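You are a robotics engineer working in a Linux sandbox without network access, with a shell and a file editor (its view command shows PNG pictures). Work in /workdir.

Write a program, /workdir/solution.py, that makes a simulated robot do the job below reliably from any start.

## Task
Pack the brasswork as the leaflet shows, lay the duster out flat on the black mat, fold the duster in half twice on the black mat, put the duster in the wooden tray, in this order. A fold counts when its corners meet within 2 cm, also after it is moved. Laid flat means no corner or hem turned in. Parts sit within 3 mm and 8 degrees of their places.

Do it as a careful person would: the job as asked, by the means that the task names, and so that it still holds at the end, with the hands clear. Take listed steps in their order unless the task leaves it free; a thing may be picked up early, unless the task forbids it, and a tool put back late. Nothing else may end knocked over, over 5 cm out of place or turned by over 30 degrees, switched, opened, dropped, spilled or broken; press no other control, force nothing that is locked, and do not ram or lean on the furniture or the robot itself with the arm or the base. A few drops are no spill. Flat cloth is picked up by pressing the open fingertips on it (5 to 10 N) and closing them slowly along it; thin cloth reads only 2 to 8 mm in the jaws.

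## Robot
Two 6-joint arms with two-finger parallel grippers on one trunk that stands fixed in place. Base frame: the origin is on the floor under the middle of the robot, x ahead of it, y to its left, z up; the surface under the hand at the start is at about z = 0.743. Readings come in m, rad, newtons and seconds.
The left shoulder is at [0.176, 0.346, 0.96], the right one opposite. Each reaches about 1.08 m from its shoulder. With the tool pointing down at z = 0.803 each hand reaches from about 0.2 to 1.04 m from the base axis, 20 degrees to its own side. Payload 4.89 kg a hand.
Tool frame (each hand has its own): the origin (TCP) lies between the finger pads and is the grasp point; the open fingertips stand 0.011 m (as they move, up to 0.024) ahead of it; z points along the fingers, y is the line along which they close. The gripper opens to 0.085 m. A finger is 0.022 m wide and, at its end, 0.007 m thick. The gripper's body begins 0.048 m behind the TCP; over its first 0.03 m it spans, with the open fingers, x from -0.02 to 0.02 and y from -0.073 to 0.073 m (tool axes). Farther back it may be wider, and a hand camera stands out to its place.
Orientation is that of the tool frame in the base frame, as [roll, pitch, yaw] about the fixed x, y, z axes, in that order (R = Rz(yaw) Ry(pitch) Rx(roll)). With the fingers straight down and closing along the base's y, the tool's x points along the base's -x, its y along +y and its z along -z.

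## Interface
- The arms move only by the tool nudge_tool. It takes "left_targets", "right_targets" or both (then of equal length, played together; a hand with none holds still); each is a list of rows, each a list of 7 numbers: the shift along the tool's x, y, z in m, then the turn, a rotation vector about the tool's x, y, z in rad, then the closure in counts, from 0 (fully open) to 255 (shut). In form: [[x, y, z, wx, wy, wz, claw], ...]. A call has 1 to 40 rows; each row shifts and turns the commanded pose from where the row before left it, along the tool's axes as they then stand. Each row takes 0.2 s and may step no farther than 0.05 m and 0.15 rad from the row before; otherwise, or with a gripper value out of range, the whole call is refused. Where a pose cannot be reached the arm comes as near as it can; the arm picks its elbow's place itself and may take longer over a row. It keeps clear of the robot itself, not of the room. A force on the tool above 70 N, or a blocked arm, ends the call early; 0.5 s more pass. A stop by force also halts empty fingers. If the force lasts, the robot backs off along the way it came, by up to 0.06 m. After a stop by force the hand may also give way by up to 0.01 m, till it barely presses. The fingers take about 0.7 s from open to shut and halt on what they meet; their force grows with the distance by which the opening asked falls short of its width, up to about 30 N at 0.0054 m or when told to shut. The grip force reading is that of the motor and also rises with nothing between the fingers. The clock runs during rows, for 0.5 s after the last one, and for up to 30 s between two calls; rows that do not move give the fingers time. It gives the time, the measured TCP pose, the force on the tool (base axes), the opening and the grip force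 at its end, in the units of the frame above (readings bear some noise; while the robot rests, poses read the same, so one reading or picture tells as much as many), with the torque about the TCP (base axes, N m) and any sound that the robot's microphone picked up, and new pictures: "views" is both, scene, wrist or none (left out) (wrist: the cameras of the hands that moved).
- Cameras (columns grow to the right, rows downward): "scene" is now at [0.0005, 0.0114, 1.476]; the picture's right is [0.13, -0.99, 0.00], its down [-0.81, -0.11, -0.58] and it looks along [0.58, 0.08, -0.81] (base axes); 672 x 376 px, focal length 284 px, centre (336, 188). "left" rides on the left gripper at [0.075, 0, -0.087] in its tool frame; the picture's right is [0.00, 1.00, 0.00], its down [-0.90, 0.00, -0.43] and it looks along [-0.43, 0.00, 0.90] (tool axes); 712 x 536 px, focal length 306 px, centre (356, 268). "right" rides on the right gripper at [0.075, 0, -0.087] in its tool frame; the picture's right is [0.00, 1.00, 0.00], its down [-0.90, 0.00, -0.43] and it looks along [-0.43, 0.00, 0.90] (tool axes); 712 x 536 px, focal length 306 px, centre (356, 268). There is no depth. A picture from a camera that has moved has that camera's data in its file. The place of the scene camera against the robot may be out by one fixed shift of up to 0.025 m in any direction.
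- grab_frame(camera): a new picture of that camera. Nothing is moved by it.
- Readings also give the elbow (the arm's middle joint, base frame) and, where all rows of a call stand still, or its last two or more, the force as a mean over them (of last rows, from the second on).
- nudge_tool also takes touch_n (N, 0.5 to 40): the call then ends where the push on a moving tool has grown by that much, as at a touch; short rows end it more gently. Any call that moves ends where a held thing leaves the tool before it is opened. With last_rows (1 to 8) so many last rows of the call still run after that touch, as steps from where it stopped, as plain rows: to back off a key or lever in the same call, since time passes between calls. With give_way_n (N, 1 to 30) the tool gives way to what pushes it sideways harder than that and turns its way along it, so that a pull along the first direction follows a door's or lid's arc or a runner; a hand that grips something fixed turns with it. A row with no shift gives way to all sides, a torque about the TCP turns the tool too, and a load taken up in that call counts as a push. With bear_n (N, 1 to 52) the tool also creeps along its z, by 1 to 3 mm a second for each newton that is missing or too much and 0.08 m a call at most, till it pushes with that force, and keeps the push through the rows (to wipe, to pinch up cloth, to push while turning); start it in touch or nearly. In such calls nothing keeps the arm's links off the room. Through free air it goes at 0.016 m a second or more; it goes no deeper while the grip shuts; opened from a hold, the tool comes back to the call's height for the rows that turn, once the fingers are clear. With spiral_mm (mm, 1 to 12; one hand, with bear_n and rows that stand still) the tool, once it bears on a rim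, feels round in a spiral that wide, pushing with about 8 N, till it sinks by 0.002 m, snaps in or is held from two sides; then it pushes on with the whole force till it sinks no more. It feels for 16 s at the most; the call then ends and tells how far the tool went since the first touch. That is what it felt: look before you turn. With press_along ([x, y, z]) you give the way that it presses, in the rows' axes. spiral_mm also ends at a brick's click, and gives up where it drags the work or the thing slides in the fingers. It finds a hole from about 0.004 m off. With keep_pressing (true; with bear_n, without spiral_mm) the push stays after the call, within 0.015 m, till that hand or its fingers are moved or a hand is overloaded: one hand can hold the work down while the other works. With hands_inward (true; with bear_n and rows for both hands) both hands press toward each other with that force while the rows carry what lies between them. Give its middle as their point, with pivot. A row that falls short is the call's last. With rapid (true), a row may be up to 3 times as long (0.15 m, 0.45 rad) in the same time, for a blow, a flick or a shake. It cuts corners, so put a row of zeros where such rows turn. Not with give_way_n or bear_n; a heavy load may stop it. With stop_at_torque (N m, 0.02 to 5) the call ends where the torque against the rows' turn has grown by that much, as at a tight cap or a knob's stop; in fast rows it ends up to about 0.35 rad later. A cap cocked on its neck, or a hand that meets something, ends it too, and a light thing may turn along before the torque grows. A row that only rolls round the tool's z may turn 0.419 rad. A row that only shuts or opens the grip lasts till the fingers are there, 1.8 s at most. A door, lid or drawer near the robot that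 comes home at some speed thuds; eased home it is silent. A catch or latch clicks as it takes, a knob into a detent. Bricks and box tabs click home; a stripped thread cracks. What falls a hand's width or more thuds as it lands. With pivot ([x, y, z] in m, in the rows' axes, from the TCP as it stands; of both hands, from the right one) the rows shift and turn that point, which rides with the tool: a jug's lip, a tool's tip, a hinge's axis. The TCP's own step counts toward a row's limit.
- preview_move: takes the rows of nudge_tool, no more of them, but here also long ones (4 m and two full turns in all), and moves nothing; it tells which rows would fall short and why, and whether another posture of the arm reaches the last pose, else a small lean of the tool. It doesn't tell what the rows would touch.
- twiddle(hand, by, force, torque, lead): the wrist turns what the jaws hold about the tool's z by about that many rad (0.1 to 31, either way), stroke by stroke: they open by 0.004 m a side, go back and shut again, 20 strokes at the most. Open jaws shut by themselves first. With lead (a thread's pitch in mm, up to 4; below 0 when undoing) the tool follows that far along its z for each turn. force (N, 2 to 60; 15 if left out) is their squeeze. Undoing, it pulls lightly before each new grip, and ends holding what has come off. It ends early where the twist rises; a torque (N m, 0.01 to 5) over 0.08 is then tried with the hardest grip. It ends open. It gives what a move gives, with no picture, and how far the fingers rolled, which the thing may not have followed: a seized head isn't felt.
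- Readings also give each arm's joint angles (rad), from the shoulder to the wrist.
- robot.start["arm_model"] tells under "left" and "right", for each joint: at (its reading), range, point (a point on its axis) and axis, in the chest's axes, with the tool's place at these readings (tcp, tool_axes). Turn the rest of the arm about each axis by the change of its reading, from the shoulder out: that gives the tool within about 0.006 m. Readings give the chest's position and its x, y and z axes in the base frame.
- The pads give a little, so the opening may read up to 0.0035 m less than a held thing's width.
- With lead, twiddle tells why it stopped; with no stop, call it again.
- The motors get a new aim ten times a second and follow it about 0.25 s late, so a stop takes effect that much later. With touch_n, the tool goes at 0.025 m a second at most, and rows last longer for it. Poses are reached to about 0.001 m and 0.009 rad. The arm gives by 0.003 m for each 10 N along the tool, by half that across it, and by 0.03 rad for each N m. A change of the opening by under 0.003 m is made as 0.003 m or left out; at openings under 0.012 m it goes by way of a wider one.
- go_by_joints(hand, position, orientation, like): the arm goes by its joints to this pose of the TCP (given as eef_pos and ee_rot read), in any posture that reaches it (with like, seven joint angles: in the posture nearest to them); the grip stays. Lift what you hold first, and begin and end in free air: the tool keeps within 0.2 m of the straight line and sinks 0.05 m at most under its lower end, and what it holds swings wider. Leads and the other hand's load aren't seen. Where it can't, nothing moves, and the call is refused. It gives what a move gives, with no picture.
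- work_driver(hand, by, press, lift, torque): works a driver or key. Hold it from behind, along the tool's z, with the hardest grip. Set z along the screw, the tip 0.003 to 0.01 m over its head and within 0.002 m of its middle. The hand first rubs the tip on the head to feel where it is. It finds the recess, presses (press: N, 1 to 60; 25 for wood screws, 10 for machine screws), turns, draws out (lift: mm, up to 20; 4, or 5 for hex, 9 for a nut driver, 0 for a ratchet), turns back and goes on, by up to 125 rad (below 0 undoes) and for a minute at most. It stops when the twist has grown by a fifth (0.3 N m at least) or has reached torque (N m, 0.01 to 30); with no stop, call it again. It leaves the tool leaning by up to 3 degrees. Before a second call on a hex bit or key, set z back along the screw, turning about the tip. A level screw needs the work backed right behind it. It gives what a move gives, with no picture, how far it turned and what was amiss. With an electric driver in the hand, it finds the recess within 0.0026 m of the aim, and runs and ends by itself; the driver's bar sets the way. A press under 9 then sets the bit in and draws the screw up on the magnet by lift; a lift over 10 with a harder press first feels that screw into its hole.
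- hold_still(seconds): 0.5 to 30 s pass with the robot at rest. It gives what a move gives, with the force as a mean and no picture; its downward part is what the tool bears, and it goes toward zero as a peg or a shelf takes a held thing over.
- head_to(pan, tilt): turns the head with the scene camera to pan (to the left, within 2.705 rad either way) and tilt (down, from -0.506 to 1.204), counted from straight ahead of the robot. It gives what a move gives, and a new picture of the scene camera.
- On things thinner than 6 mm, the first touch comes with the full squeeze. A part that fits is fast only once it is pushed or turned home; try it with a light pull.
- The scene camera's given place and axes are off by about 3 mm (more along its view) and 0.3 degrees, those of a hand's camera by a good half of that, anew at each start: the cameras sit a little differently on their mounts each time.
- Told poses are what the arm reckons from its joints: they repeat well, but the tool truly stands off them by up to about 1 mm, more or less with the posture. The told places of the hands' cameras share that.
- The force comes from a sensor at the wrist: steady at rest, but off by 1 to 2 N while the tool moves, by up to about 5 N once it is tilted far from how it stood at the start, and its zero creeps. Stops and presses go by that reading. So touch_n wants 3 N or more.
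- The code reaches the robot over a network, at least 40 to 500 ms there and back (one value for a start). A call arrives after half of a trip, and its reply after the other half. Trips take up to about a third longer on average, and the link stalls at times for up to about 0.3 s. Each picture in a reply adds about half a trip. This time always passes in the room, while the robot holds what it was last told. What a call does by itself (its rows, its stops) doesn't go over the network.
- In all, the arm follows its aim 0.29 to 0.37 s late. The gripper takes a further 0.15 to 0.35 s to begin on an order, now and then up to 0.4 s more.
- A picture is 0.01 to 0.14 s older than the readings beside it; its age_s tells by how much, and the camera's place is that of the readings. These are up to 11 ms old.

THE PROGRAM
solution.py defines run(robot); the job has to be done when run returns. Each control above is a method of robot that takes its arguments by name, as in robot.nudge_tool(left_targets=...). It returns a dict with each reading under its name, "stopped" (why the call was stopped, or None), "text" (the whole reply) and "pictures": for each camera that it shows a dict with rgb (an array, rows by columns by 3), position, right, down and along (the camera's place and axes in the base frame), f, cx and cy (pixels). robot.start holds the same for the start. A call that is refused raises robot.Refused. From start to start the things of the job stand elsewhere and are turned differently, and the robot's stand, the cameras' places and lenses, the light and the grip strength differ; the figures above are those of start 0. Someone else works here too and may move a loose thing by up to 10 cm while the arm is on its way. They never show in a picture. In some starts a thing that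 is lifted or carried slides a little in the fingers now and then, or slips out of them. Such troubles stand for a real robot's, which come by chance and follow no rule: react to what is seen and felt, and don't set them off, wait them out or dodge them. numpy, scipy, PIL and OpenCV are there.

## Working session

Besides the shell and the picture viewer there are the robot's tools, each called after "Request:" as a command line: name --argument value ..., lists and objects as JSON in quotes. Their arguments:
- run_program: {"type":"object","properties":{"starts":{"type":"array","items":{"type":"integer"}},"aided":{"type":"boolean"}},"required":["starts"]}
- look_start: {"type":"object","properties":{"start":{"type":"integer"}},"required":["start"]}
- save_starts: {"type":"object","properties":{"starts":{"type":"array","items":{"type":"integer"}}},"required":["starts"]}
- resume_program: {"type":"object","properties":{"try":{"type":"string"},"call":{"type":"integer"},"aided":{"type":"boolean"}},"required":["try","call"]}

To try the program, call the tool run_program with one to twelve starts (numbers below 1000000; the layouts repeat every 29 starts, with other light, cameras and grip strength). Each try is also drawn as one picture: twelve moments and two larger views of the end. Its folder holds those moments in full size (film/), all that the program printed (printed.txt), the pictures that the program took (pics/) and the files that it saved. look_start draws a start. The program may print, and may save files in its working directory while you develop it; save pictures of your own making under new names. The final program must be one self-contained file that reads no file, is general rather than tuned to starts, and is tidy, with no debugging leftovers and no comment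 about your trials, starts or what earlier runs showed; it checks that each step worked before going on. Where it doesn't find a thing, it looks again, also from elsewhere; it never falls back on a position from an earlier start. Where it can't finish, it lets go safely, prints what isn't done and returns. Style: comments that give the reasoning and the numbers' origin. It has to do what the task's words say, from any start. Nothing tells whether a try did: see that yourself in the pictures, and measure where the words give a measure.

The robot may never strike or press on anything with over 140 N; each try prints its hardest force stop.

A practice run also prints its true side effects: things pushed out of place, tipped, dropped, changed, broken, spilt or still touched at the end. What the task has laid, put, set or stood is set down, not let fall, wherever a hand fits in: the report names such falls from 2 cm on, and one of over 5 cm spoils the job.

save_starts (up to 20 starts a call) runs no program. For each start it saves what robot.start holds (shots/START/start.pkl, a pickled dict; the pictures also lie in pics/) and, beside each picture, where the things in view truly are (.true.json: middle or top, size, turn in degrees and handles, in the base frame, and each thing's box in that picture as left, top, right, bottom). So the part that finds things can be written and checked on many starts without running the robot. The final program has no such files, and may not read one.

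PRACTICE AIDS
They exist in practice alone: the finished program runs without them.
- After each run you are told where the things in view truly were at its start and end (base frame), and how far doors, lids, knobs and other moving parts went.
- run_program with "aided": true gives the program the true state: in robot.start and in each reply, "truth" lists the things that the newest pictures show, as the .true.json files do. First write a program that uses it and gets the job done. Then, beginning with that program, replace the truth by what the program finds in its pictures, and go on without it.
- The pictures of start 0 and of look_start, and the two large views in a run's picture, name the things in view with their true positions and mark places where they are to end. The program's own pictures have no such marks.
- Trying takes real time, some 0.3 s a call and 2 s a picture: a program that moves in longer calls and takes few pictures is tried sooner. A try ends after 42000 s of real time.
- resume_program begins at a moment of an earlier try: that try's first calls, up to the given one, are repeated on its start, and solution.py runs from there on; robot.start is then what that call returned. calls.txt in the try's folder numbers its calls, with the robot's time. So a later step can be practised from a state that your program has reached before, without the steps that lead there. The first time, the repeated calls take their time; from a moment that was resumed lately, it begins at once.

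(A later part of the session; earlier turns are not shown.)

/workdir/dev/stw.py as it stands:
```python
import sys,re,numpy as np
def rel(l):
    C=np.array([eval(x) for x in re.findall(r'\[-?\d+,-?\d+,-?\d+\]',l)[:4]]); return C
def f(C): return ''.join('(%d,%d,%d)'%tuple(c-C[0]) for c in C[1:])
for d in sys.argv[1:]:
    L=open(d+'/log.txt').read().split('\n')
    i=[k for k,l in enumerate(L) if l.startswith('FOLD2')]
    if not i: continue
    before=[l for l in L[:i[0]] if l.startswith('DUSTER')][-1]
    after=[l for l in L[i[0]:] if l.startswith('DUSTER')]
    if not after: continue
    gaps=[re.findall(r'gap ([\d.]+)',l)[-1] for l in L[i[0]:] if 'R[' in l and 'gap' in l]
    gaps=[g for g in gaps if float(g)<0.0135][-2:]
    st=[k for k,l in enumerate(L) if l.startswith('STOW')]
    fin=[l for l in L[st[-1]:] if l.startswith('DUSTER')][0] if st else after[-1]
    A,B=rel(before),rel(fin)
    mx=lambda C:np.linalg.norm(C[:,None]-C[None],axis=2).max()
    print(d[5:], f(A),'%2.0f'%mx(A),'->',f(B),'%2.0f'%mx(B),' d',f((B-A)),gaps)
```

Request:
run_program --starts '[145,148,150,154,156,160,164,165,167,168,171,173]' --aided true

```text
start 145: the program ran to its end; ended at 1167 s after 627 calls; force stops 0; side effects: none; picture: runs/026_start145/film.png
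truly, at the start (base frame, m): engine lamp middle [0.451, 0.706, 0.773], turned -23.0 degrees; safety valve middle [0.416, 0.572, 0.769], turned -5.0 degrees; engine lamp middle [0.548, 0.661, 0.773], turned 61.0 degrees; grease cup middle [0.426, 0.429, 0.758], turned -166.0 degrees; whistle middle [0.419, 0.487, 0.777], turned -14.0 degrees; grease cup middle [0.464, 0.628, 0.758], turned 4.0 degrees; duster middle [0.765, -0.352, 0.742], its own corners [[0.629, -0.112, 0.744], [0.537, -0.466, 0.755], [0.891, -0.583, 0.737], [0.992, -0.216, 0.741]], 100% lying open; black mat top [0.535, 0.1, 0.743], turned 90.0 degrees; brass tray top [0.456, -0.332, 0.745], turned -86.0 degrees; wooden tray middle [0.456, -0.332, 0.754], turned -86.0 degrees; carrying block middle [0.57, 0.495, 0.752], turned -90.0 degrees
truly, at the end (base frame, m): engine lamp middle [0.596, 0.554, 0.781], turned -90.0 degrees; safety valve middle [0.598, 0.495, 0.777], turned -101.0 degrees; engine lamp middle [0.596, 0.434, 0.781], turned -90.0 degrees; whistle middle [0.495, 0.494, 0.762], turned -153.0 degrees; grease cup middle [0.541, 0.435, 0.766], turned -139.0 degrees; duster middle [0.451, -0.338, 0.752], its own corners [[0.35, -0.253, 0.746], [0.368, -0.261, 0.757], [0.35, -0.255, 0.749], [0.356, -0.263, 0.748]], 25% lying open; black mat top [0.535, 0.1, 0.743], turned 90.0 degrees; brass tray top [0.456, -0.332, 0.745], turned -86.0 degrees; wooden tray middle [0.456, -0.332, 0.754], turned -86.0 degrees; carrying block middle [0.57, 0.495, 0.752], turned -90.0 degrees; leaflet middle [0.862, 0.519, 0.873], turned -81.0 degrees

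start 148: the program ran to its end; ended at 816 s after 414 calls; force stops 0; side effects: none; picture: runs/026_start148/film.png
truly, at the start (base frame, m): engine lamp middle [0.457, 0.478, 0.773], turned 55.0 degrees; safety valve middle [0.526, 0.327, 0.769], turned -65.0 degrees; engine lamp middle [0.563, 0.391, 0.773], turned -72.0 degrees; grease cup middle [0.466, 0.363, 0.758], turned 162.0 degrees; whistle middle [0.647, 0.521, 0.777], turned 7.0 degrees; grease cup middle [0.553, 0.446, 0.758], turned 82.0 degrees; duster middle [0.901, -0.423, 0.741], its own corners [[0.705, -0.227, 0.744], [0.709, -0.61, 0.741], [1.088, -0.612, 0.741], [1.084, -0.23, 0.741]], 100% lying open; black mat top [0.635, 0.0, 0.743], turned 90.0 degrees; brass tray top [0.559, -0.461, 0.745], turned -85.0 degrees; carrying block middle [0.67, 0.395, 0.752], turned -90.0 degrees; wooden tray middle [0.559, -0.461, 0.754], turned -85.0 degrees; leaflet middle [0.975, 0.382, 0.873], turned -90.0 degrees
truly, at the end (base frame, m): engine lamp middle [0.696, 0.455, 0.781], turned -91.0 degrees; safety valve middle [0.698, 0.395, 0.777], turned -3.0 degrees; engine lamp middle [0.696, 0.335, 0.781], turned -90.0 degrees; whistle middle [0.64, 0.395, 0.785], turned 101.0 degrees; grease cup middle [0.639, 0.335, 0.766], turned -25.0 degrees; duster middle [0.562, -0.471, 0.751], its own corners [[0.469, -0.388, 0.746], [0.474, -0.396, 0.763], [0.469, -0.375, 0.749], [0.475, -0.388, 0.748]], 26% lying open; black mat top [0.635, 0.0, 0.743], turned 90.0 degrees; brass tray top [0.559, -0.461, 0.745], turned -85.0 degrees; wooden tray middle [0.559, -0.461, 0.754], turned -85.0 degrees; carrying block middle [0.67, 0.395, 0.752], turned -90.0 degrees; leaflet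 middle [0.975, 0.382, 0.873], turned -90.0 degrees

start 150: the program ran to its end; ended at 1862 s after 811 calls; force stops 0; side effects: none; picture: runs/026_start150/film.png
truly, at the start (base frame, m): engine lamp middle [0.476, 0.605, 0.773], turned 166.0 degrees; safety valve middle [0.485, 0.67, 0.769], turned 98.0 degrees; engine lamp middle [0.546, 0.454, 0.773], turned -94.0 degrees; grease cup middle [0.519, 0.519, 0.758], turned 114.0 degrees; whistle middle [0.541, 0.563, 0.777], turned 88.0 degrees; grease cup middle [0.465, 0.459, 0.758], turned 141.0 degrees; duster middle [0.833, -0.337, 0.745], its own corners [[0.63, -0.171, 0.744], [0.649, -0.521, 0.741], [1.027, -0.516, 0.741], [1.006, -0.137, 0.741]], 100% lying open; black mat top [0.635, 0.1, 0.743], turned 90.0 degrees; brass tray top [0.57, -0.32, 0.745], turned -90.0 degrees; wooden tray middle [0.57, -0.32, 0.754], turned -90.0 degrees; carrying block middle [0.67, 0.495, 0.752], turned -90.0 degrees
truly, at the end (base frame, m): engine lamp middle [0.695, 0.433, 0.781], turned -91.0 degrees; safety valve middle [0.697, 0.493, 0.777], turned 87.0 degrees; engine lamp middle [0.712, 0.551, 0.781], turned -91.0 degrees; grease cup middle [0.638, 0.435, 0.766], turned 44.0 degrees; whistle middle [0.64, 0.494, 0.785], turned 87.0 degrees; duster middle [0.573, -0.328, 0.751], its own corners [[0.487, -0.233, 0.746], [0.489, -0.243, 0.755], [0.482, -0.236, 0.75], [0.492, -0.234, 0.748]], 26% lying open; black mat top [0.635, 0.1, 0.743], turned 90.0 degrees; brass tray top [0.57, -0.32, 0.745], turned -90.0 degrees; wooden tray middle [0.57, -0.32, 0.754], turned -90.0 degrees; carrying block middle [0.67, 0.493, 0.752], turned -91.0 degrees; leaflet middle [0.95, 0.435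, 0.873], turned -77.0 degrees

start 154: the program ran to its end; ended at 705 s after 400 calls; force stops 0; side effects: none; picture: runs/026_start154/film.png
truly, at the start (base frame, m): engine lamp middle [0.421, 0.66, 0.773], turned 98.0 degrees; safety valve middle [0.392, 0.568, 0.769], turned 82.0 degrees; engine lamp middle [0.418, 0.438, 0.773], turned 93.0 degrees; grease cup middle [0.426, 0.496, 0.758], turned 85.0 degrees; whistle middle [0.33, 0.421, 0.777], turned 167.0 degrees; grease cup middle [0.318, 0.478, 0.758], turned -70.0 degrees; duster middle [0.695, -0.319, 0.745], its own corners [[0.501, -0.133, 0.744], [0.502, -0.489, 0.741], [0.878, -0.511, 0.741], [0.879, -0.128, 0.741]], 100% lying open; black mat top [0.485, 0.1, 0.743], turned 90.0 degrees; brass tray top [0.42, -0.32, 0.745], turned -90.0 degrees; leaflet middle [0.801, 0.444, 0.873], turned -83.0 degrees; carrying block middle [0.52, 0.495, 0.752], turned -90.0 degrees; wooden tray middle [0.42, -0.32, 0.754], turned -90.0 degrees
truly, at the end (base frame, m): engine lamp middle [0.546, 0.555, 0.781], turned -90.0 degrees; safety valve middle [0.549, 0.495, 0.777], turned 124.0 degrees; engine lamp middle [0.546, 0.436, 0.781], turned -90.0 degrees; grease cup middle [0.49, 0.435, 0.766], turned -114.0 degrees; whistle middle [0.489, 0.494, 0.785], turned -99.0 degrees; duster middle [0.416, -0.323, 0.751], its own corners [[0.324, -0.224, 0.746], [0.328, -0.253, 0.765], [0.328, -0.232, 0.751], [0.332, -0.234, 0.748]], 25% lying open; black mat top [0.485, 0.1, 0.743], turned 90.0 degrees; brass tray top [0.42, -0.32, 0.745], turned -90.0 degrees; wooden tray middle [0.42, -0.32, 0.754], turned -90.0 degrees; carrying block middle [0.52, 0.495, 0.752], turned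 -90.0 degrees; leaflet middle [0.801, 0.444, 0.873], turned -83.0 degrees

start 156: the program ran to its end; ended at 808 s after 462 calls; force stops 0; side effects: none; picture: runs/026_start156/film.png
truly, at the start (base frame, m): engine lamp middle [0.53, 0.639, 0.773], turned 37.0 degrees; safety valve middle [0.438, 0.368, 0.769], turned 167.0 degrees; engine lamp middle [0.613, 0.576, 0.773], turned 6.0 degrees; grease cup middle [0.551, 0.468, 0.758], turned 115.0 degrees; whistle middle [0.535, 0.359, 0.777], turned -116.0 degrees; grease cup middle [0.447, 0.5, 0.758], turned -77.0 degrees; duster middle [0.864, -0.415, 0.742], its own corners [[0.739, -0.169, 0.744], [0.632, -0.525, 0.767], [0.979, -0.643, 0.716], [1.097, -0.29, 0.741]], 100% lying open; black mat top [0.635, 0.05, 0.743], turned 90.0 degrees; brass tray top [0.56, -0.388, 0.745], turned -91.0 degrees; carrying block middle [0.67, 0.445, 0.752], turned -90.0 degrees; wooden tray middle [0.56, -0.388, 0.754], turned -91.0 degrees; leaflet middle [0.958, 0.415, 0.873], turned -90.0 degrees
truly, at the end (base frame, m): engine lamp middle [0.697, 0.385, 0.781], turned -90.0 degrees; safety valve middle [0.698, 0.445, 0.777], turned 168.0 degrees; engine lamp middle [0.696, 0.505, 0.781], turned -90.0 degrees; grease cup middle [0.639, 0.385, 0.766], turned -156.0 degrees; whistle middle [0.64, 0.444, 0.785], turned -116.0 degrees; duster middle [0.56, -0.4, 0.752], its own corners [[0.478, -0.305, 0.746], [0.476, -0.309, 0.755], [0.474, -0.297, 0.748], [0.49, -0.312, 0.748]], 26% lying open; black mat top [0.635, 0.05, 0.743], turned 90.0 degrees; brass tray top [0.56, -0.388, 0.745], turned -91.0 degrees; wooden tray middle [0.56, -0.388, 0.754], turned -91.0 degrees; carrying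 block middle [0.67, 0.445, 0.752], turned -90.0 degrees; leaflet middle [0.958, 0.415, 0.873], turned -90.0 degrees

start 160: the program ran to its end; ended at 692 s after 342 calls; force stops 0; side effects: brass cup0 on the floor; picture: runs/026_start160/film.png
truly, at the start (base frame, m): engine lamp middle [0.482, 0.479, 0.773], turned 91.0 degrees; safety valve middle [0.475, 0.423, 0.769], turned -103.0 degrees; engine lamp middle [0.45, 0.649, 0.773], turned -25.0 degrees; grease cup middle [0.415, 0.421, 0.758], turned -158.0 degrees; whistle middle [0.572, 0.619, 0.777], turned -104.0 degrees; grease cup middle [0.492, 0.537, 0.758], turned -82.0 degrees; duster middle [0.813, -0.326, 0.743], its own corners [[0.579, -0.204, 0.748], [0.675, -0.553, 0.741], [1.041, -0.461, 0.741], [0.94, -0.092, 0.741]], 100% lying open; black mat top [0.585, 0.1, 0.743], turned 90.0 degrees; brass tray top [0.508, -0.342, 0.745], turned -93.0 degrees; carrying block middle [0.62, 0.495, 0.752], turned -90.0 degrees; wooden tray middle [0.508, -0.342, 0.754], turned -93.0 degrees; leaflet middle [0.942, 0.432, 0.873], turned -88.0 degrees
truly, at the end (base frame, m): engine lamp middle [0.647, 0.436, 0.781], turned -90.0 degrees; safety valve middle [0.648, 0.496, 0.777], turned -117.0 degrees; engine lamp middle [0.645, 0.555, 0.781], turned -90.0 degrees; grease cup middle [0.301, 0.273, 0.014], turned -82.0 degrees; whistle middle [0.589, 0.496, 0.785], turned -104.0 degrees; duster middle [0.507, -0.341, 0.751], its own corners [[0.415, -0.258, 0.746], [0.44, -0.246, 0.765], [0.43, -0.227, 0.748], [0.422, -0.258, 0.748]], 27% lying open; black mat top [0.585, 0.1, 0.743], turned 90.0 degrees; brass tray top [0.508, -0.342, 0.745], turned -93.0 degrees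; wooden tray middle [0.508, -0.342, 0.754], turned -93.0 degrees; carrying block middle [0.62, 0.495, 0.752], turned -90.0 degrees; leaflet middle [0.942, 0.432, 0.873], turned -88.0 degrees

start 164: the program ran to its end; ended at 867 s after 417 calls; force stops 0; side effects: brass cup0 on the floor; picture: runs/026_start164/film.png
truly, at the start (base frame, m): engine lamp middle [0.569, 0.479, 0.773], turned 173.0 degrees; safety valve middle [0.465, 0.405, 0.769], turned 52.0 degrees; engine lamp middle [0.53, 0.607, 0.773], turned 13.0 degrees; grease cup middle [0.419, 0.478, 0.758], turned 29.0 degrees; whistle middle [0.56, 0.428, 0.777], turned -68.0 degrees; grease cup middle [0.556, 0.536, 0.758], turned -103.0 degrees; duster middle [0.9, -0.372, 0.741], its own corners [[0.676, -0.209, 0.744], [0.74, -0.586, 0.741], [1.114, -0.529, 0.741], [1.05, -0.152, 0.741]], 100% lying open; black mat top [0.635, 0.05, 0.743], turned 90.0 degrees; brass tray top [0.56, -0.416, 0.745], turned -93.0 degrees; wooden tray middle [0.56, -0.416, 0.754], turned -93.0 degrees; carrying block middle [0.67, 0.445, 0.752], turned -90.0 degrees
truly, at the end (base frame, m): engine lamp middle [0.696, 0.385, 0.781], turned -90.0 degrees; safety valve middle [0.697, 0.445, 0.777], turned 100.0 degrees; engine lamp middle [0.696, 0.505, 0.781], turned -90.0 degrees; grease cup middle [0.38, 0.451, 0.014], turned 113.0 degrees; whistle middle [0.64, 0.445, 0.785], turned 164.0 degrees; grease cup middle [0.639, 0.505, 0.766], turned -102.0 degrees; duster middle [0.56, -0.435, 0.752], its own corners [[0.479, -0.341, 0.746], [0.485, -0.332, 0.754], [0.472, -0.331, 0.747], [0.483, -0.352, 0.747]], 26% lying open; black mat top [0.635, 0.05, 0.743], turned 90.0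 degrees; brass tray top [0.56, -0.416, 0.745], turned -93.0 degrees; wooden tray middle [0.56, -0.416, 0.754], turned -93.0 degrees; carrying block middle [0.67, 0.445, 0.752], turned -90.0 degrees; leaflet middle [0.938, 0.404, 0.873], turned -75.0 degrees

start 165: the program ran to its end; ended at 952 s after 492 calls; force stops 0; side effects: none; picture: runs/026_start165/film.png
truly, at the start (base frame, m): engine lamp middle [0.502, 0.42, 0.773], turned -6.0 degrees; safety valve middle [0.564, 0.425, 0.769], turned 55.0 degrees; engine lamp middle [0.579, 0.587, 0.773], turned 145.0 degrees; grease cup middle [0.446, 0.41, 0.758], turned 60.0 degrees; whistle middle [0.561, 0.368, 0.777], turned -162.0 degrees; grease cup middle [0.478, 0.497, 0.758], turned -121.0 degrees; duster middle [0.851, -0.42, 0.744], its own corners [[0.643, -0.254, 0.762], [0.68, -0.621, 0.74], [1.057, -0.587, 0.741], [1.01, -0.208, 0.741]], 100% lying open; black mat top [0.635, 0.05, 0.743], turned 90.0 degrees; brass tray top [0.57, -0.37, 0.745], turned -90.0 degrees; wooden tray middle [0.57, -0.37, 0.754], turned -90.0 degrees; carrying block middle [0.67, 0.445, 0.752], turned -90.0 degrees; leaflet middle [0.961, 0.447, 0.873], turned -81.0 degrees
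truly, at the end (base frame, m): engine lamp middle [0.696, 0.384, 0.781], turned -90.0 degrees; safety valve middle [0.697, 0.446, 0.777], turned 10.0 degrees; engine lamp middle [0.697, 0.504, 0.781], turned -90.0 degrees; whistle middle [0.64, 0.446, 0.785], turned -169.0 degrees; grease cup middle [0.64, 0.385, 0.766], turned 50.0 degrees; duster middle [0.569, -0.377, 0.752], its own corners [[0.478, -0.292, 0.746], [0.471, -0.308, 0.762], [0.468, -0.286, 0.747], [0.486, -0.294, 0.748]], 26% lying open; black mat top [0.635, 0.05, 0.743], turned 90.0 degrees; brass tray top [0.57, -0.37, 0.745], turned -90.0 degrees; wooden tray middle [0.57, -0.37, 0.754], turned -90.0 degrees; carrying block middle [0.67, 0.445, 0.752], turned -90.0 degrees; leaflet middle [0.961, 0.447, 0.873], turned -81.0 degrees

start 167: the program ran to its end; ended at 854 s after 394 calls; force stops 0; side effects: none; picture: runs/026_start167/film.png
truly, at the start (base frame, m): engine lamp middle [0.412, 0.612, 0.773], turned 100.0 degrees; safety valve middle [0.49, 0.472, 0.769], turned 46.0 degrees; engine lamp middle [0.602, 0.68, 0.773], turned 6.0 degrees; grease cup middle [0.504, 0.402, 0.758], turned 92.0 degrees; whistle middle [0.432, 0.46, 0.777], turned 139.0 degrees; grease cup middle [0.519, 0.641, 0.758], turned 133.0 degrees; duster middle [0.853, -0.321, 0.741], its own corners [[0.652, -0.131, 0.744], [0.666, -0.513, 0.741], [1.044, -0.505, 0.741], [1.031, -0.123, 0.741]], 100% lying open; black mat top [0.585, 0.1, 0.743], turned 90.0 degrees; brass tray top [0.508, -0.35, 0.745], turned -88.0 degrees; carrying block middle [0.62, 0.495, 0.752], turned -90.0 degrees; leaflet middle [0.922, 0.523, 0.873], turned -92.0 degrees; wooden tray middle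 [0.508, -0.35, 0.754], turned -88.0 degrees
truly, at the end (base frame, m): engine lamp middle [0.645, 0.438, 0.781], turned -91.0 degrees; safety valve middle [0.646, 0.497, 0.777], turned 174.0 degrees; engine lamp middle [0.645, 0.558, 0.781], turned -91.0 degrees; grease cup middle [0.591, 0.439, 0.772], turned 96.0 degrees; whistle middle [0.588, 0.498, 0.785], turned -102.0 degrees; duster middle [0.505, -0.353, 0.751], its own corners [[0.415, -0.272, 0.746], [0.437, -0.251, 0.757], [0.426, -0.238, 0.746], [0.416, -0.278, 0.748]], 28% lying open; black mat top [0.585, 0.1, 0.743], turned 90.0 degrees; brass tray top [0.508, -0.35, 0.745], turned -88.0 degrees; wooden tray middle [0.508, -0.35, 0.754], turned -88.0 degrees; carrying block middle [0.619, 0.497, 0.752], turned -91.0 degrees; leaflet middle [0.922, 0.523, 0.873], turned -92.0 degrees

start 168: the program ran to its end; ended at 2408 s after 1022 calls; force stops 0; side effects: brass cup0 on the floor; picture: runs/026_start168/film.png
truly, at the start (base frame, m): engine lamp middle [0.514, 0.622, 0.773], turned -114.0 degrees; safety valve middle [0.609, 0.436, 0.769], turned 35.0 degrees; engine lamp middle [0.609, 0.559, 0.773], turned 37.0 degrees; grease cup middle [0.507, 0.494, 0.758], turned 44.0 degrees; whistle middle [0.523, 0.431, 0.777], turned 124.0 degrees; grease cup middle [0.68, 0.632, 0.758], turned 111.0 degrees; duster middle [0.888, -0.383, 0.744], its own corners [[0.718, -0.172, 0.766], [0.679, -0.54, 0.741], [1.054, -0.584, 0.727], [1.087, -0.208, 0.741]], 100% lying open; black mat top [0.685, 0.1, 0.743], turned 90.0 degrees; brass tray top [0.62, -0.32, 0.745], turned -90.0 degrees; carrying block middle [0.72, 0.495, 0.752], turned -90.0 degrees; wooden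 tray middle [0.62, -0.32, 0.754], turned -90.0 degrees; leaflet middle [1.028, 0.494, 0.873], turned -86.0 degrees
truly, at the end (base frame, m): safety valve middle [0.748, 0.495, 0.777], turned -35.0 degrees; whistle middle [0.69, 0.494, 0.785], turned -144.0 degrees; duster middle [0.621, -0.323, 0.751], its own corners [[0.535, -0.223, 0.746], [0.535, -0.244, 0.756], [0.533, -0.227, 0.754], [0.535, -0.232, 0.748]], 26% lying open; black mat top [0.685, 0.1, 0.743], turned 90.0 degrees; brass tray top [0.62, -0.32, 0.745], turned -90.0 degrees; wooden tray middle [0.62, -0.32, 0.754], turned -90.0 degrees; carrying block middle [0.72, 0.495, 0.752], turned -90.0 degrees; leaflet middle [1.028, 0.494, 0.873], turned -86.0 degrees

start 171: the program ran to its end; ended at 705 s after 383 calls; force stops 0; side effects: none; picture: runs/026_start171/film.png
truly, at the start (base frame, m): safety valve middle [0.332, 0.441, 0.769], turned -143.0 degrees; engine lamp middle [0.34, 0.513, 0.773], turned 178.0 degrees; grease cup middle [0.526, 0.661, 0.758], turned 102.0 degrees; whistle middle [0.32, 0.578, 0.777], turned 64.0 degrees; grease cup middle [0.401, 0.485, 0.758], turned -1.0 degrees; duster middle [0.722, -0.365, 0.742], its own corners [[0.481, -0.262, 0.746], [0.615, -0.583, 0.703], [0.965, -0.47, 0.741], [0.818, -0.118, 0.741]], 100% lying open; black mat top [0.485, 0.1, 0.743], turned 90.0 degrees; brass tray top [0.42, -0.32, 0.745], turned -90.0 degrees; carrying block middle [0.52, 0.495, 0.752], turned -90.0 degrees; leaflet middle [0.791, 0.487, 0.873], turned -76.0 degrees; wooden tray middle [0.42, -0.32, 0.754], turned -90.0 degrees
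truly, at the end (base frame, m): engine lamp middle [0.545, 0.441, 0.781], turned -91.0 degrees; safety valve middle [0.547, 0.501, 0.777], turned -77.0 degrees; engine lamp middle [0.548, 0.561, 0.781], turned -90.0 degrees; whistle middle [0.489, 0.5, 0.785], turned -177.0 degrees; duster middle [0.418, -0.34, 0.752], its own corners [[0.329, -0.251, 0.746], [0.344, -0.245, 0.754], [0.329, -0.248, 0.749], [0.332, -0.25, 0.747]], 25% lying open; black mat top [0.485, 0.1, 0.743], turned 90.0 degrees; brass tray top [0.42, -0.32, 0.745], turned -90.0 degrees; wooden tray middle [0.42, -0.32, 0.754], turned -90.0 degrees; carrying block middle [0.52, 0.5, 0.752], turned -91.0 degrees; leaflet middle [0.791, 0.487, 0.873], turned -76.0 degrees

start 173: the program ran to its end; ended at 642 s after 366 calls; force stops 0; side effects: none; picture: runs/026_start173/film.png
truly, at the start (base frame, m): engine lamp middle [0.383, 0.481, 0.773], turned 29.0 degrees; safety valve middle [0.509, 0.411, 0.769], turned -151.0 degrees; engine lamp middle [0.46, 0.559, 0.773], turned 92.0 degrees; grease cup middle [0.42, 0.352, 0.758], turned -20.0 degrees; whistle middle [0.523, 0.509, 0.777], turned -10.0 degrees; grease cup middle [0.446, 0.423, 0.758], turned -33.0 degrees; duster middle [0.82, -0.419, 0.742], its own corners [[0.708, -0.166, 0.744], [0.583, -0.516, 0.769], [0.923, -0.64, 0.702], [1.059, -0.306, 0.741]], 100% lying open; black mat top [0.585, 0.05, 0.743], turned 90.0 degrees; brass tray top [0.519, -0.387, 0.745], turned -92.0 degrees; carrying block middle [0.62, 0.445, 0.752], turned -90.0 degrees; wooden tray middle [0.519, -0.387, 0.754], turned -92.0 degrees; leaflet middle [0.924, 0.412, 0.873], turned -87.0 degrees
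truly, at the end (base frame, m): engine lamp middle [0.64, 0.507, 0.781], turned -90.0 degrees; safety valve middle [0.642, 0.446, 0.777], turned -151.0 degrees; engine lamp middle [0.64, 0.385, 0.781], turned -90.0 degrees; whistle middle [0.584, 0.446, 0.785], turned -11.0 degrees; grease cup middle [0.585, 0.386, 0.766], turned 172.0 degrees; duster middle [0.517, -0.389, 0.751], its own corners [[0.438, -0.279, 0.746], [0.434, -0.305, 0.759], [0.438, -0.289, 0.751], [0.445, -0.291, 0.748]], 26% lying open; black mat top [0.585, 0.05, 0.743], turned 90.0 degrees; brass tray top [0.519, -0.387, 0.745], turned -92.0 degrees; wooden tray middle [0.519, -0.387, 0.754], turned -92.0 degrees; carrying block middle [0.614, 0.446, 0.752], turned -90.0 degrees; leaflet middle [0.924, 0.412, 0.873], turned -87.0 degrees
```

```bash
cd /workdir; dev/br.sh runs/026_start* | cut -c1-1500
```

```text
== runs/026_start145 layout 0 A 0 B 0
S(llccvw) | l m.90 e0 t0 p0 #26:stopped in row 9 (left hand): the force on the too in 0 | l m.92 e0 t0 p0 #42:stopped in row 9 (left hand): the force on the too in 01 | v m.88 e1 t0 p0 DROP1 lost 01 S(cv-cw) | v-ly m.85 e2 t94 p-0.3 M-16 #82:stopped in row 6 (left hand): the force on the too aside | v-ly m.76 e2 t94 p0.55 #97:stopped in row 5 (left hand): the force on the too aside | v m.86 e1 t0 p0 #111:stopped in row 9 (left hand): the force on the too in 012 | c m.86 e1 t0 p0 DROP0 lost 012 S(cw) S(cw) S(cw) | c m.86 e2 t0 p0 #154:stopped in row 9 (left hand): the force on the too in 0123 S(w) S(w) S(w) S(w) S(wc-) | c-ly m.51 e1 t87 p0.55 #183:stopped in row 5 (left hand): the force on the too aside | c m.00 e2 t0 NONE S(cw) | c m.87 e1 t0 NONE S(cw) | c m.87 e2 t0 NONE S(cw) | c m.87 e2 t0 p0 #212:stopped in row 9 (left hand): the force on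 the too in 01234 | w m.92 e2 t0 p0 DROP2 lost 01234 S(w-) | w m.54 e23 t120 NONE | w-ly m.73 e14 t120 NONE | w-ly m.86 e13 t120 NONE | w m.53 e23 t120 NONE | w-ly m.71 e14 t120 NONE | w-ly m.86 e13 t120 NONE | w m.54 e24 t120 NONE | w-ly m.73 e14 t120 NONE | w-ly m.86 e13 t120 NONE | w m.54 e23 t120 NONE | w-ly m.75 e14 t120 NONE | w-ly m.86 e13 t120 NONE | w m.55 e23 t120 NONE | w-ly m.74 e14 t120 NONE | w-ly m.87 e13 t120 NONE | w m.53 e23 t120 NONE | w-ly m.75 e14 t120 NONE | w-ly m.87 e13 t120 NONE | w m.54 e23 t120 NONE TROUBLE not in the block: whistle
== runs/026_start148 layout 3 A 1 B 0
S(llcvcw) | l m.92 e1 t0 p0 #26:stopped in row 9 (left hand): the force on the too in 0 | l m.86 e2 t0 p0 #42:stopped in row 5 (left hand): the force on the too #44:spiral in 01 | v m.85 e0 t0 p0 DROP3 lost 01 S(vccw) | v m.88 e1 t0 p0 #83:stopped in row 9 (left hand): the force on the too in 012 | c m.86 e1 t0 p0 #99:stopped in row 9 (left hand): the force on the too in 0123 | c m.84 e1 t0 p0 DROP1 lost 0123 S(cw) | c m.90 e2 t180 p0.55 #139:stopped in row 6 (left hand): the force on the too aside | c-ly m.90 e2 t87 p0 #154:stopped in row 7 (left hand): the force on the too aside | c-ly m.88 e1 t87 p0.55 #169:stopped in row 5 (left hand): the force on the too aside | c m.00 e2 t0 NONE S(cw) | c m.86 e1 t0 NONE S(cw) | c m.87 e1 t0 NONE S(cw) | c m.87 e0 t0 NONE S(cw) | c m.76 e0 t0 p0 #203:stopped in row 9 (left hand): the force on the too in 01234 | w m.95 e1 t0 p0 DROP0 lost 01234 S(w-) | w-ly m.88 e1 t91 p0 sk1.6 M-12 #243:stopped in row 6 (left hand): the force on the too aside | w-ly m.88 e1 t91 p0.55 #258:stopped in row 5 (left hand): the force on the too aside | w m.85 e1 t0 p0 #272:stopped in row 9 (left hand): the force on the too in 012345
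== runs/026_start150 layout 5 A 0 B 1
S(llvccw) | l m.89 e1 t0 p0 #24:slip NOTIN lost {} S(llcvcw) | l m.87 e1 t0 p0.3 #47:stopped in row 6 (left hand): the force on the too in {} S(lcvcl-w) | l m.89 e1 t0 p0 NOTIN #75:stopped in row 4 (left hand): the force on the too aside {} | l m.87 e0 t0 p0 NOTIN #105:stopped in row 4 (left hand): the force on the too aside {} | l m.89 e1 t0 p0 NOTIN #129:stopped in row 4 (left hand): the force on the too aside {} | l m.88 e1 t0 p0 NOTIN #159:stopped in row 4 (left hand): the force on the too aside {} | l m.87 e1 t0 NONE | l m.90 e1 t0 NONE | l m.87 e1 t0 p0 #205:stopped in row 3 (left hand): the force on the too NOTIN aside {} | l m.87 e0 t0 p0 NOTIN #245:stopped in row 4 (left hand): the force on the too aside {} | l m.89 e1 t0 p0 DROP1 lost {} S(lcvcl-w) | l m.87 e0 t0 NONE | l m.88 e1 t0 p0 #307:stopped in row 4 (left hand): the force on the too #309:spiral in 1 | v m.90 e0 t0 p0 DROP3 lost 1 S(ccl-w) S(cl-w) S(vccwl-) | v m.90 e0 t0 p0 #352:stopped in row 9 (left hand): the force on the too in 12 | c m.79 e0 t0 p0 #368:stopped in row 9 (left hand): the force on the too in 123 | c m.89 e0 t0 p0 DROP2 lost 123 S(l-wc-) | c-ly m.23 e8 t65 NONE S(l-wc-) | c-ly m.27 e8 t65 NONE S(l-wc-) | c-ly m.25 e8 t65 NONE S(l-c-w) | c-ly m.25 e8 t65 NONE S(l-c-w) | c-ly m.24 e9 t65 NONE S(l-c-w) | c-ly m.26 e8 t65 NONE S(l-wc-) | c-ly m.24 e8 t65 NONE S(l-wc-) | c-ly m.28 e8 t65 NONE S(l-c-w) | c-ly m.23 e8 t65 NONE | w m.88 e162 t0 NONE | w m.93 e1 t0 p0 #453:stopped in row 9 (left han
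== runs/026_start154 layout 9 A 1 B 1
S(llccwv) | l m.92 e1 t0 p0 #26:stopped in row 9 (left hand): the force on the too in 0 | l m.90 e0 t0 p0 #42:stopped in row 9 (left hand): the force on the too in 01 | v m.87 e0 t0 p0 DROP3 lost 01 S(ccvw) | v m.88 e1 t0 p0 #81:stopped in row 9 (left hand): the force on the too in 012 | c m.89 e1 t0 p0 DROP1 lost 012 S(cc-w) | c m.84 e1 t0 p-0.15 #120:stopped in row 9 (left hand): the force on the too in 0123 | c-ly m.87 e2 t87 p0 #137:stopped in row 5 (left hand): the force on the too aside | c-ly m.89 e1 t87 p0.55 #152:stopped in row 5 (left hand): the force on the too aside | c m.00 e2 t0 NONE S(cw) | c m.86 e1 t0 NONE S(cw) | c m.85 e1 t0 NONE S(cw) | c m.86 e0 t0 p0 #181:stopped in row 9 (left hand): the force on the too in 01234 | w m.87 e1 t0 p-0.15 DROP2 lost 01234 S(w-) | w-ly m.27 e16 t39 NONE S(w-) | w-ly m.36 e18 t39 p0.3 sk3.1 M-8 #229:stopped in row 3 (left hand): the force on the too aside | w-ly m.90 e1 t91 p0.55 #247:stopped in row 5 (left hand): the force on the too aside | w m.81 e1 t0 p0 #261:stopped in row 9 (left hand): the force on the too in 012345
== runs/026_start156 layout 11 A 0 B 0
S(vllccw) | l m.89 e0 t0 p0 #26:stopped in row 9 (left hand): the force on the too in 0 | l m.92 e1 t0 p0 DROP0 lost 0 S(vl-ccw) | l-ly m.91 e0 t90 p0.55 #67:stopped in row 5 (left hand): the force on the too aside | l m.86 e1 t0 p0 #81:stopped in row 6 (left hand): the force on the too #83:spiral in 01 | v m.88 e0 t0 p0 #99:stopped in row 9 (left hand): the force on the too in 012 | c m.88 e1 t0 p0 #113:slip DROP3 lost 012 S(c-cw) | c m.87 e0 t0 p0 #135:slip NOTIN lost 012 S(c-c-w) | c-ly m.64 e1 t87 p0.55 #160:stopped in row 6 (left hand): the force on the too aside | c m.00 e2 t0 NONE S(c-cw) | c m.86 e1 t0 NONE S(c-cw) | c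 m.86 e1 t0 NONE S(c-cw) | c m.87 e0 t0 p0 #189:stopped in row 9 (left hand): the force on the too in 0123 | c-ly m.90 e1 t87 p0 sk3.1 #204:slip lost S(c-w) | c-ly m.78 e2 t87 p0 M-1 #220:slip lost S(cw) | c m.85 e1 t0 NONE S(cw) | c m.86 e1 t0 NONE S(cw) | c m.85 e1 t0 NONE S(cw) | c m.86 e0 t0 p0 DROP1 lost 0123 S(c-w) | c-ly m.85 e2 t87 p0 M-4 #276:stopped in row 6 (left hand): the force on the too aside | c-ly m.86 e1 t87 p0.55 #291:stopped in row 5 (left hand): the force on the too aside | c m.85 e1 t0 p0 #305:stopped in row 9 (left hand): the force on the too in 01234 | w m.92 e1 t0 p0 #321:stopped in row 9 (left hand): the force on the too in 012345
== runs/026_start160 layout 15 A 1 B 0
S(llvccw) | l m.90 e1 t0 p0 #26:stopped in row 5 (left hand): the force on the too #28:spiral in 0 | l m.92 e2 t0 p0.3 M-16 #44:stopped in row 5 (left hand): the force on the too #46:spiral in 01 | v m.78 e64 t0 NONE S(ccvw) | v m.83 e1 t0 p0 DROP0 lost 01 S(cvwc) | v m.91 e1 t0 p0 #90:stopped in row 9 (left hand): the force on the too in 012 | c m.85 e1 t0 p0 #105:thud DROP3 lost 012 S(cw) S(cw) S(cw) | c m.82 e1 t0 p0 #133:stopped in row 9 (left hand): the force on the too in 0123 S(w) S(w) S(w) S(w) S(w) S(w) S() S(w) S(w) S(w) | w m.95 e1 t0 p0 #169:stopped in row 9 (left hand): the force on the too in 01235 S() S() S() S() S() S() S() TROUBLE not in the block: grease cup
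== runs/026_start164 layout 19 A 0 B 1
S(llvcw) S(llcw) S(llcvw) | l m.88 e1 t0 p0 #30:stopped in row 8 (left hand): the force on the too in 0 S(lvcw) S(lcw) S(lcvw) | l m.86 e1 t0 p0 DROP1 lost 0 S(l-vcw-) S(l-cw-) S(l-cw-v) | l-ly m.87 e1 t90 p0.55 #80:stopped in row 4 (left hand): the force on the too aside S(lvcw-) S(lcw-) S(lcw-v) | l m.86 e1 t0 p0 #103:stopped in row 9 (left hand): the force on the too in 01 S(vcw-) S(cw-) S(cw-v) | v m.90 e1 t0 p0 DROP0 lost 01 S(vcw-) S(cw-) S(cvw-) | v m.86 e0 t0 p0 #152:stopped in row 9 (left hand): the force on the too in 012 S(cw-) S(cw-) S(cw-) | c m.90 e1 t0 p0 #174:stopped in row 9 (left hand): the force on the too in 0123 S(w-) S(w-) S(w-) S(w-) S(cw-) | c m.90 e0 t0 p0 #199:thud DROP3 lost 0123 S(w-) S(w-) S(w-) S(w-) S(w-) S() S(w-) S(w-) S(w-) S(w-) | w-ly m.89 e1 t91 p0.55 #242:stopped in row 6 (left hand): the force on the too aside S(w) S(w) S(w) | w m.79 e0 t0 p0 #262:stopped in row 9 (left hand): the force on the too in 01235 S() S() S() S() S() S() S() TROUBLE not in the block: grease cup
== runs/026_start165 layout 20 A 1 B 1
S(llccvw) | l m.89 e1 t0 p0 DROP0 lost {} S(ll-ccvw) | l-ly m.90 e1 t90 p0 sk3.1 #50:stopped in row 6 (left hand): the force on the too aside | l-ly m.92 e2 t90 p0.55 #65:stopped in row 4 (left hand): the force on the too aside | l m.87 e1 t0 p0 #79:stopped in row 5 (left hand): the force on the too #81:spiral in 0 | l m.92 e2 t0 p0.3 M-9 DROP2 lost 0 S(l-ccvw) | l-ly m.41 e4 t57 NONE S(l-ccvw) | l-ly m.79 e1 t57 p0.3 sk3.1 M-75 #126:stopped in row 2 (left hand): the force on the too aside | l-ly m.94 e1 t90 p0.55 #144:stopped in row 5 (left hand): the force on the too aside | l m.87 e1 t0 p0 #158:stopped in row 5 (left hand): the force on the too #160:spiral in 01 | v m.90 e1 t0 p0 #173:slip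 NOTIN lost 01 S(ccvw) | v m.90 e1 t0 p0 #196:stopped in row 9 (left hand): the force on the too in 012 | c m.88 e1 t0 p0 #212:stopped in row 9 (left hand): the force on the too in 0123 | c m.88 e1 t0 p0 DROP1 lost 0123 S(c-w) | c-ly m.86 e1 t87 p0.55 #250:slip lost S(c-w-) | c-ly m.92 e2 t87 p0.15 sk3.1 #268:stopped in row 6 (left hand): the force on the too aside | c-ly m.89 e1 t87 p0.55 #283:stopped in row 6 (left hand): the force on the too aside | c m.00 e2 t0 NONE S(cw-) | c m.86 e1 t0 NONE S(cw-) | c m.86 e1 t0 NONE S(cw-) | c m.89 e0 t0 p0 #312:stopped in row 9 (left hand): the force on the too in 01234 | w-ly m.85 e1 t87 p0.55 #330:stopped in row 5 (left hand): the force on the too aside | w m.78 e1 t0 p0 #344:stopped in row 9 (left hand): the force on the too in 012345
== runs/026_start167 layout 22 A 0 B 0
S(llccvw) | l m.90 e1 t0 p0 #26:stopped in row 6 (left hand): the force on the too #28:spiral in 0 | l m.92 e1 t0 p0 DROP2 lost 0 S(cl-cvw) | l-ly m.75 e9 t63 NONE S(cl-cvw) | l-ly m.77 e8 t63 NONE S(l-ccvw) | l-ly m.85 e8 t63 p0 sk3.1 M-25 #78:stopped in row 2 (left hand): the force on the too aside | l-ly m.93 e1 t90 p0.55 #96:stopped in row 4 (left hand): the force on the too aside | l m.89 e0 t0 p0 #110:stopped in row 6 (left hand): the force on the too #112:spiral in 01 | v m.85 e0 t0 p0 DROP3 lost 01 S(vcwc) | v m.89 e0 t0 p0 #151:stopped in row 9 (left hand): the force on the too in 012 | c m.86 e0 t0 p0 #167:stopped in row 9 (left hand): the force on the too in 0123 | c m.88 e1 t0 p0 #183:stopped in row 5 (left hand): the force on the too #185:spiral in 01234 | w m.92 e1 t0 p0 DROP0 lost 01234 S(w-) | w-ly m.95 e1 t91 p0 sk3.1 #225:stopped in row 6 (left hand): the force on the too aside | w-ly m.89 e1 t91 p0.55 #240:stopped in row 5 (left hand): the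 force on the too aside | w m.79 e1 t0 p0 #254:stopped in row 9 (left hand): the force on the too in 012345
== runs/026_start168 layout 23 A 1 B 0
S(llcvcw) | l m.94 e0 t0 NONE | l m.94 e0 t0 NONE | l m.94 e0 t0 NONE | l m.94 e0 t0 NONE | l m.94 e0 t0 NONE | l m.94 e1 t0 NONE | l m.94 e0 t0 NONE | l m.94 e0 t0 NONE | l m.94 e0 t0 NONE | l m.94 e0 t0 NONE | l m.94 e0 t0 NONE | l m.94 e0 t0 NONE | l m.94 e0 t0 NONE | l m.94 e0 t0 NONE | l m.94 e0 t0 NONE | l m.94 e0 t0 NONE | l m.95 e0 t0 NONE | l m.95 e0 t0 NONE | l m.94 e0 t0 NONE | l m.94 e0 t0 NONE | v m.83 e0 t0 p0 DROP0 lost {} S(llccvw) | v m.81 e1 t0 p0 #309:stopped in row 9 (left hand): the force on the too in 2 | c m.86 e0 t0 p0 #324:thud DROP1 lost 2 S(llcw) S(lc) S(llcw) | c m.85; e0 tNone p0 #355:stopped in row 9 (left hand): the force on the too in 23 S(llw) S(l) S(llw) S(llw) S(llw) #370:reach S(l) S(w) S(llw) S(l) S(llw) | w m.92; e0 tNone p0 DROP3 lost 23 S(llw-) S(lw-) S(llw-) | w-ly m.95 e0 tNone p0 sk3.1 #419:stopped in row 6 (left hand): the force on the too aside S(llw) | w-ly m.90 e0 tNone p0.55 #439:stopped in row 6 (left hand): the force on the too aside S(llw) S(lw) S(llw) | w m.83; e0 tNone p0 #459:stopped in row 9 (left hand): the force on the too in 235 S(ll) S(l) S(ll) | l m.94; e0 tNone NONE S(ll) S(l) S(ll) | l m.94; e0 tNone NONE S(ll) S(l) S(ll) | l m.94; e0 tNone NONE S(ll) S(l) S(ll) | l m.94; e0 tNone NONE S(ll) S(l) S(ll) | l m.94; e0 tNone NONE S(ll) S(l) S(ll) | l m.94; e0 tNone NONE S(ll) S(l) S(ll) | l m.94; e0 tNone NONE S(ll) S(l) S(ll) | l m.94; e0 tNone NONE S(ll) S(l) S(ll) | l m.94; e0 tNone NONE S(ll) S(l) S(ll) | l m.94; e
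== runs/026_start171 layout 26 A 0 B 1
S(llvccw) | l m.87 e1 t0 p0 DROP2 lost {} S(lvccwl) | l m.59 e2 t0 p0 #49:stopped in row 6 (left hand): the force on the too in 0 | l m.88 e1 t0 p0 #67:stopped in row 9 (left hand): the force on the too in 01 | v m.80 e73 t0 NONE S(cvcw) | v m.91 e1 t0 p0 #88:stopped in row 9 (left hand): the force on the too in 012 | c m.88 e1 t0 p0 DROP3 #104:thud lost 012 S(cw) S(c) S(cw) | c m.89 e1 t0 p0 #131:stopped in row 9 (left hand): the force on the too in 0123 S(w) S() S(w) S(w) S(w) S() S() S(w) S() S(w) | w m.92 e1 t0 p0 DROP0 lost 0123 S(w-) S(w-) S(w-) | w-ly m.91 e2 t91 p0.55 #197:stopped in row 5 (left hand): the force on the too aside S(w) S(w) S(w) | w m.79 e1 t0 p0 #217:stopped in row 9 (left hand): the force on the too in 01235 S() S() S() S() S() S() S() TROUBLE not in the block: grease cup
== runs/026_start173 layout 28 A 1 B 1
S(llccvw) | l m.85 e0 t0 p0 #35:stopped in row 5 (left hand): the force on the too in 0 | l m.91 e1 t0 p0 DROP0 lost 0 S(l-ccvw) | l-ly m.86 e1 t90 p0 sk3.1 #77:stopped in row 5 (left hand): the force on the too aside | l-ly m.91 e2 t90 p0.55 #92:stopped in row 5 (left hand): the force on the too aside | l m.87 e1 t0 p0 #106:stopped in row 9 (left hand): the force on the too in 01 | v m.85 e1 t0 p0 #122:stopped in row 9 (left hand): the force on the too in 012 | c m.87 e1 t0 p0 DROP2 lost 0123 S(cw) | c m.87 e0 t0 p0 DROP1 lost 0123 S(c-w) | c-ly m.87 e1 t87 p0.55 #181:stopped in row 5 (left hand): the force on the too aside | c m.00 e2 t0 NONE S(cw) | c m.87 e1 t0 NONE S(cw) | c m.87 e1 t0 NONE S(cw) | c m.86 e1 t0 p0 #210:stopped in row 9 (left hand): the force on the too in 01234 | w m.90 e1 t0 p0 #226:stopped in row 9 (left hand): the force on the too in 012345
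```

```bash
cd /workdir; for d in runs/026_start*; do head -1 $d/log.txt | tr '\n' ' '; python dev/stw.py $d; done; python dev/steps.py FOLD2 runs/026_start* | cut -c1-330
```

```text
layout 0 A 0 B 0 026_start145 (19,2,11)(2,6,3)(9,-2,2) 22 -> (18,-8,11)(0,-2,3)(6,-10,2) 23  d (-1,-10,0)(-2,-8,0)(-3,-8,0) ['0.0062', '0.0062']
layout 3 A 1 B 0 026_start148 (14,-1,16)(1,13,2)(7,1,2) 24 -> (5,-8,17)(0,13,3)(6,0,2) 26  d (-9,-7,1)(-1,0,1)(-1,-1,0) ['0.0060', '0.0060']
layout 5 A 0 B 1 026_start150 (14,9,8)(1,4,3)(7,1,1) 18 -> (2,-10,9)(-5,-3,4)(5,-1,2) 14  d (-12,-19,1)(-6,-7,1)(-2,-2,1) ['0.0112', '0.0112']
layout 9 A 1 B 1 026_start154 (4,-18,19)(4,3,4)(8,-1,2) 26 -> (4,-29,19)(4,-8,5)(8,-10,2) 35  d (0,-11,0)(0,-11,1)(0,-9,0) ['0.0100', '0.0100']
layout 11 A 0 B 0 026_start156 (-1,8,8)(-7,11,1)(9,-2,2) 21 -> (-2,-4,9)(-4,8,2)(12,-7,2) 22  d (-1,-12,1)(3,-3,1)(3,-5,0) ['0.0048', '0.0048']
layout 15 A 1 B 0 026_start160 (21,12,21)(5,28,4)(5,0,2) 32 -> (25,12,19)(15,31,2)(7,0,2) 34  d (4,0,-2)(10,3,-2)(2,0,0) ['0.0096', '0.0096']
layout 19 A 0 B 1 026_start164 (7,19,7)(-6,14,1)(7,-4,1) 24 -> (6,9,8)(-7,10,1)(4,-11,1) 24  d (-1,-10,1)(-1,-4,0)(-3,-7,0) ['0.0059', '0.0059']
layout 20 A 1 B 1 026_start165 (4,-4,15)(-1,14,4)(14,3,2) 22 -> (-7,-16,16)(-10,6,1)(8,-2,2) 27  d (-11,-12,1)(-9,-8,-3)(-6,-5,0) ['0.0071', '0.0071']
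layout 22 A 0 B 0 026_start167 (13,32,12)(-1,29,0)(0,1,2) 37 -> (22,21,11)(11,34,0)(1,-6,2) 41  d (9,-11,-1)(12,5,0)(1,-7,0) ['0.0100', '0.0100']
layout 23 A 1 B 0 layout 26 A 0 B 1 026_start171 (16,8,8)(2,2,3)(5,2,1) 20 -> (15,6,8)(0,3,3)(3,1,1) 18  d (-1,-2,0)(-2,1,0)(-2,-1,0) ['0.0095', '0.0095']
layout 28 A 1 B 1 026_start173 (1,-12,13)(1,3,3)(6,-3,2) 18 -> (-4,-26,13)(0,-10,5)(7,-12,2) 29  d (-5,-14,0)(-1,-13,2)(1,-9,0) ['0.0118', '0.0118']
start145 layout 0 A 0 B 0
    start (19,2,11)(2,6,3)(9,-2,2)
    rshut(16,4,11)(-1,8,3)(8,4,2) rlifted(15,-10,8)(-4,-4,3)(5,-10,2) rover(19,-6,9)(-1,-2,3)(6,-9,2) rtray(19,-8,11)(0,-3,3)(6,-10,2) close(18,-8,11)(0,-2,3)(6,-10,2)
start148 layout 3 A 1 B 0
    start (14,-1,16)(1,13,2)(7,1,2)
    rshut(12,2,15)(0,17,1)(7,4,1) rlifted(8,-6,14)(0,12,3)(7,-1,2) rover(6,-8,17)(0,12,3)(7,-1,2) rtray(6,-8,17)(0,13,3)(7,-1,2) close(5,-8,17)(0,13,3)(6,0,2)
start150 layout 5 A 0 B 1
    start (14,9,8)(1,4,3)(7,1,1)
    rshut(11,9,8)(-1,8,3)(6,5,1) rlifted(8,-4,8)(-3,-2,3)(5,0,2) rover(2,-4,2)(-4,-1,3)(5,0,3) rtray(1,-10,9)(-6,-3,4)(4,-2,2) close(2,-10,9)(-5,-3,4)(5,-1,2)
start154 layout 9 A 1 B 1
    start (4,-18,19)(4,3,4)(8,-1,2)
    rshut(4,-17,19)(2,6,5)(8,1,2) rlifted(6,-28,18)(4,-6,6)(9,-8,2) rover(7,-27,39)(4,-1,22)(9,-2,20) rtray(4,-29,19)(4,-8,5)(8,-10,2) close(4,-29,19)(4,-8,5)(8,-10,2)
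start156 layout 11 A 0 B 0
    start (-1,8,8)(-7,11,1)(9,-2,2)
    rshut(-2,7,8)(-7,14,1)(9,1,1) rlifted(0,-2,4)(-3,9,1)(12,-6,2) rover(-2,-3,8)(-4,8,2)(12,-6,2) rtray(-2,-3,9)(-4,8,2)(13,-6,2) close(-2,-4,9)(-4,8,2)(12,-7,2)
start160 layout 15 A 1 B 0
    start (21,12,21)(5,28,4)(5,0,2)
    rshut(18,13,21)(3,30,2)(4,2,1) rlifted(20,10,20)(4,27,6)(5,0,2) rover(25,15,20)(12,27,13)(7,0,2) rtray(26,11,19)(15,31,2)(7,-1,2) close(25,12,19)(15,31,2)(7,0,2)
start164 layout 19 A 0 B 1
    start (7,19,7)(-6,14,1)(7,-4,1)
    rshut(5,16,7)(-8,15,0)(5,-3,1) rlifted(7,7,8)(-7,8,1)(6,-11,1) rover(5,2,20)(-9,2,15)(4,-12,1) rtray(7,9,8)(-7,9,1)(4,-12,1) close(6,9,8)(-7,10,1)(4,-11,1)
start165 layout 20 A 1 B 1
    start (4,-4,15)(-1,14,4)(14,3,2)
    rshut(0,-6,15)(-4,14,2)(12,3,2) rlifted(-4,-15,15)(-9,6,2)(8,0,2) rover(-6,-14,10)(-11,0,12)(8,-2,2) rtray(-7,-16,16)(-10,6,1)(8,-2,2) close(-7,-16,16)(-10,6,1)(8,-2,2)
start167 layout 22 A 0 B 0
    start (13,32,12)(-1,29,0)(0,1,2)
    rshut(11,31,9)(-3,30,0)(-1,2,2) rlifted(15,16,13)(2,25,0)(1,-5,2) rover(22,17,20)(11,18,24)(2,-6,2) rtray(22,20,11)(11,34,0)(1,-6,2) close(22,21,11)(11,34,0)(1,-6,2)
start168 layout 23 A 1 B 0Traceback (most recent call last):
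  File "/workdir/dev/stw.py", line 9, in <module>
    before=[l for l in L[:i[0]] if l.startswith('DUSTER')][-1]
           ~~~~~~~~~~~~~~~~~~~~~~~~~~~~~~~~~~~~~~~~~~~~~~~^^^^
IndexError: list index out of range
Traceback (most recent call last):
  File "/workdir/dev/steps.py", line 8, in <module>
    i=L.index(part); base=g([l for l in L[:i] if l.startswith('DUSTER')][-1]); out=[]
                            ~~~~~~~~~~~~~~~~~~~~~~~~~~~~~~~~~~~~~~~~~~~~^^^^
IndexError: list index out of range
```

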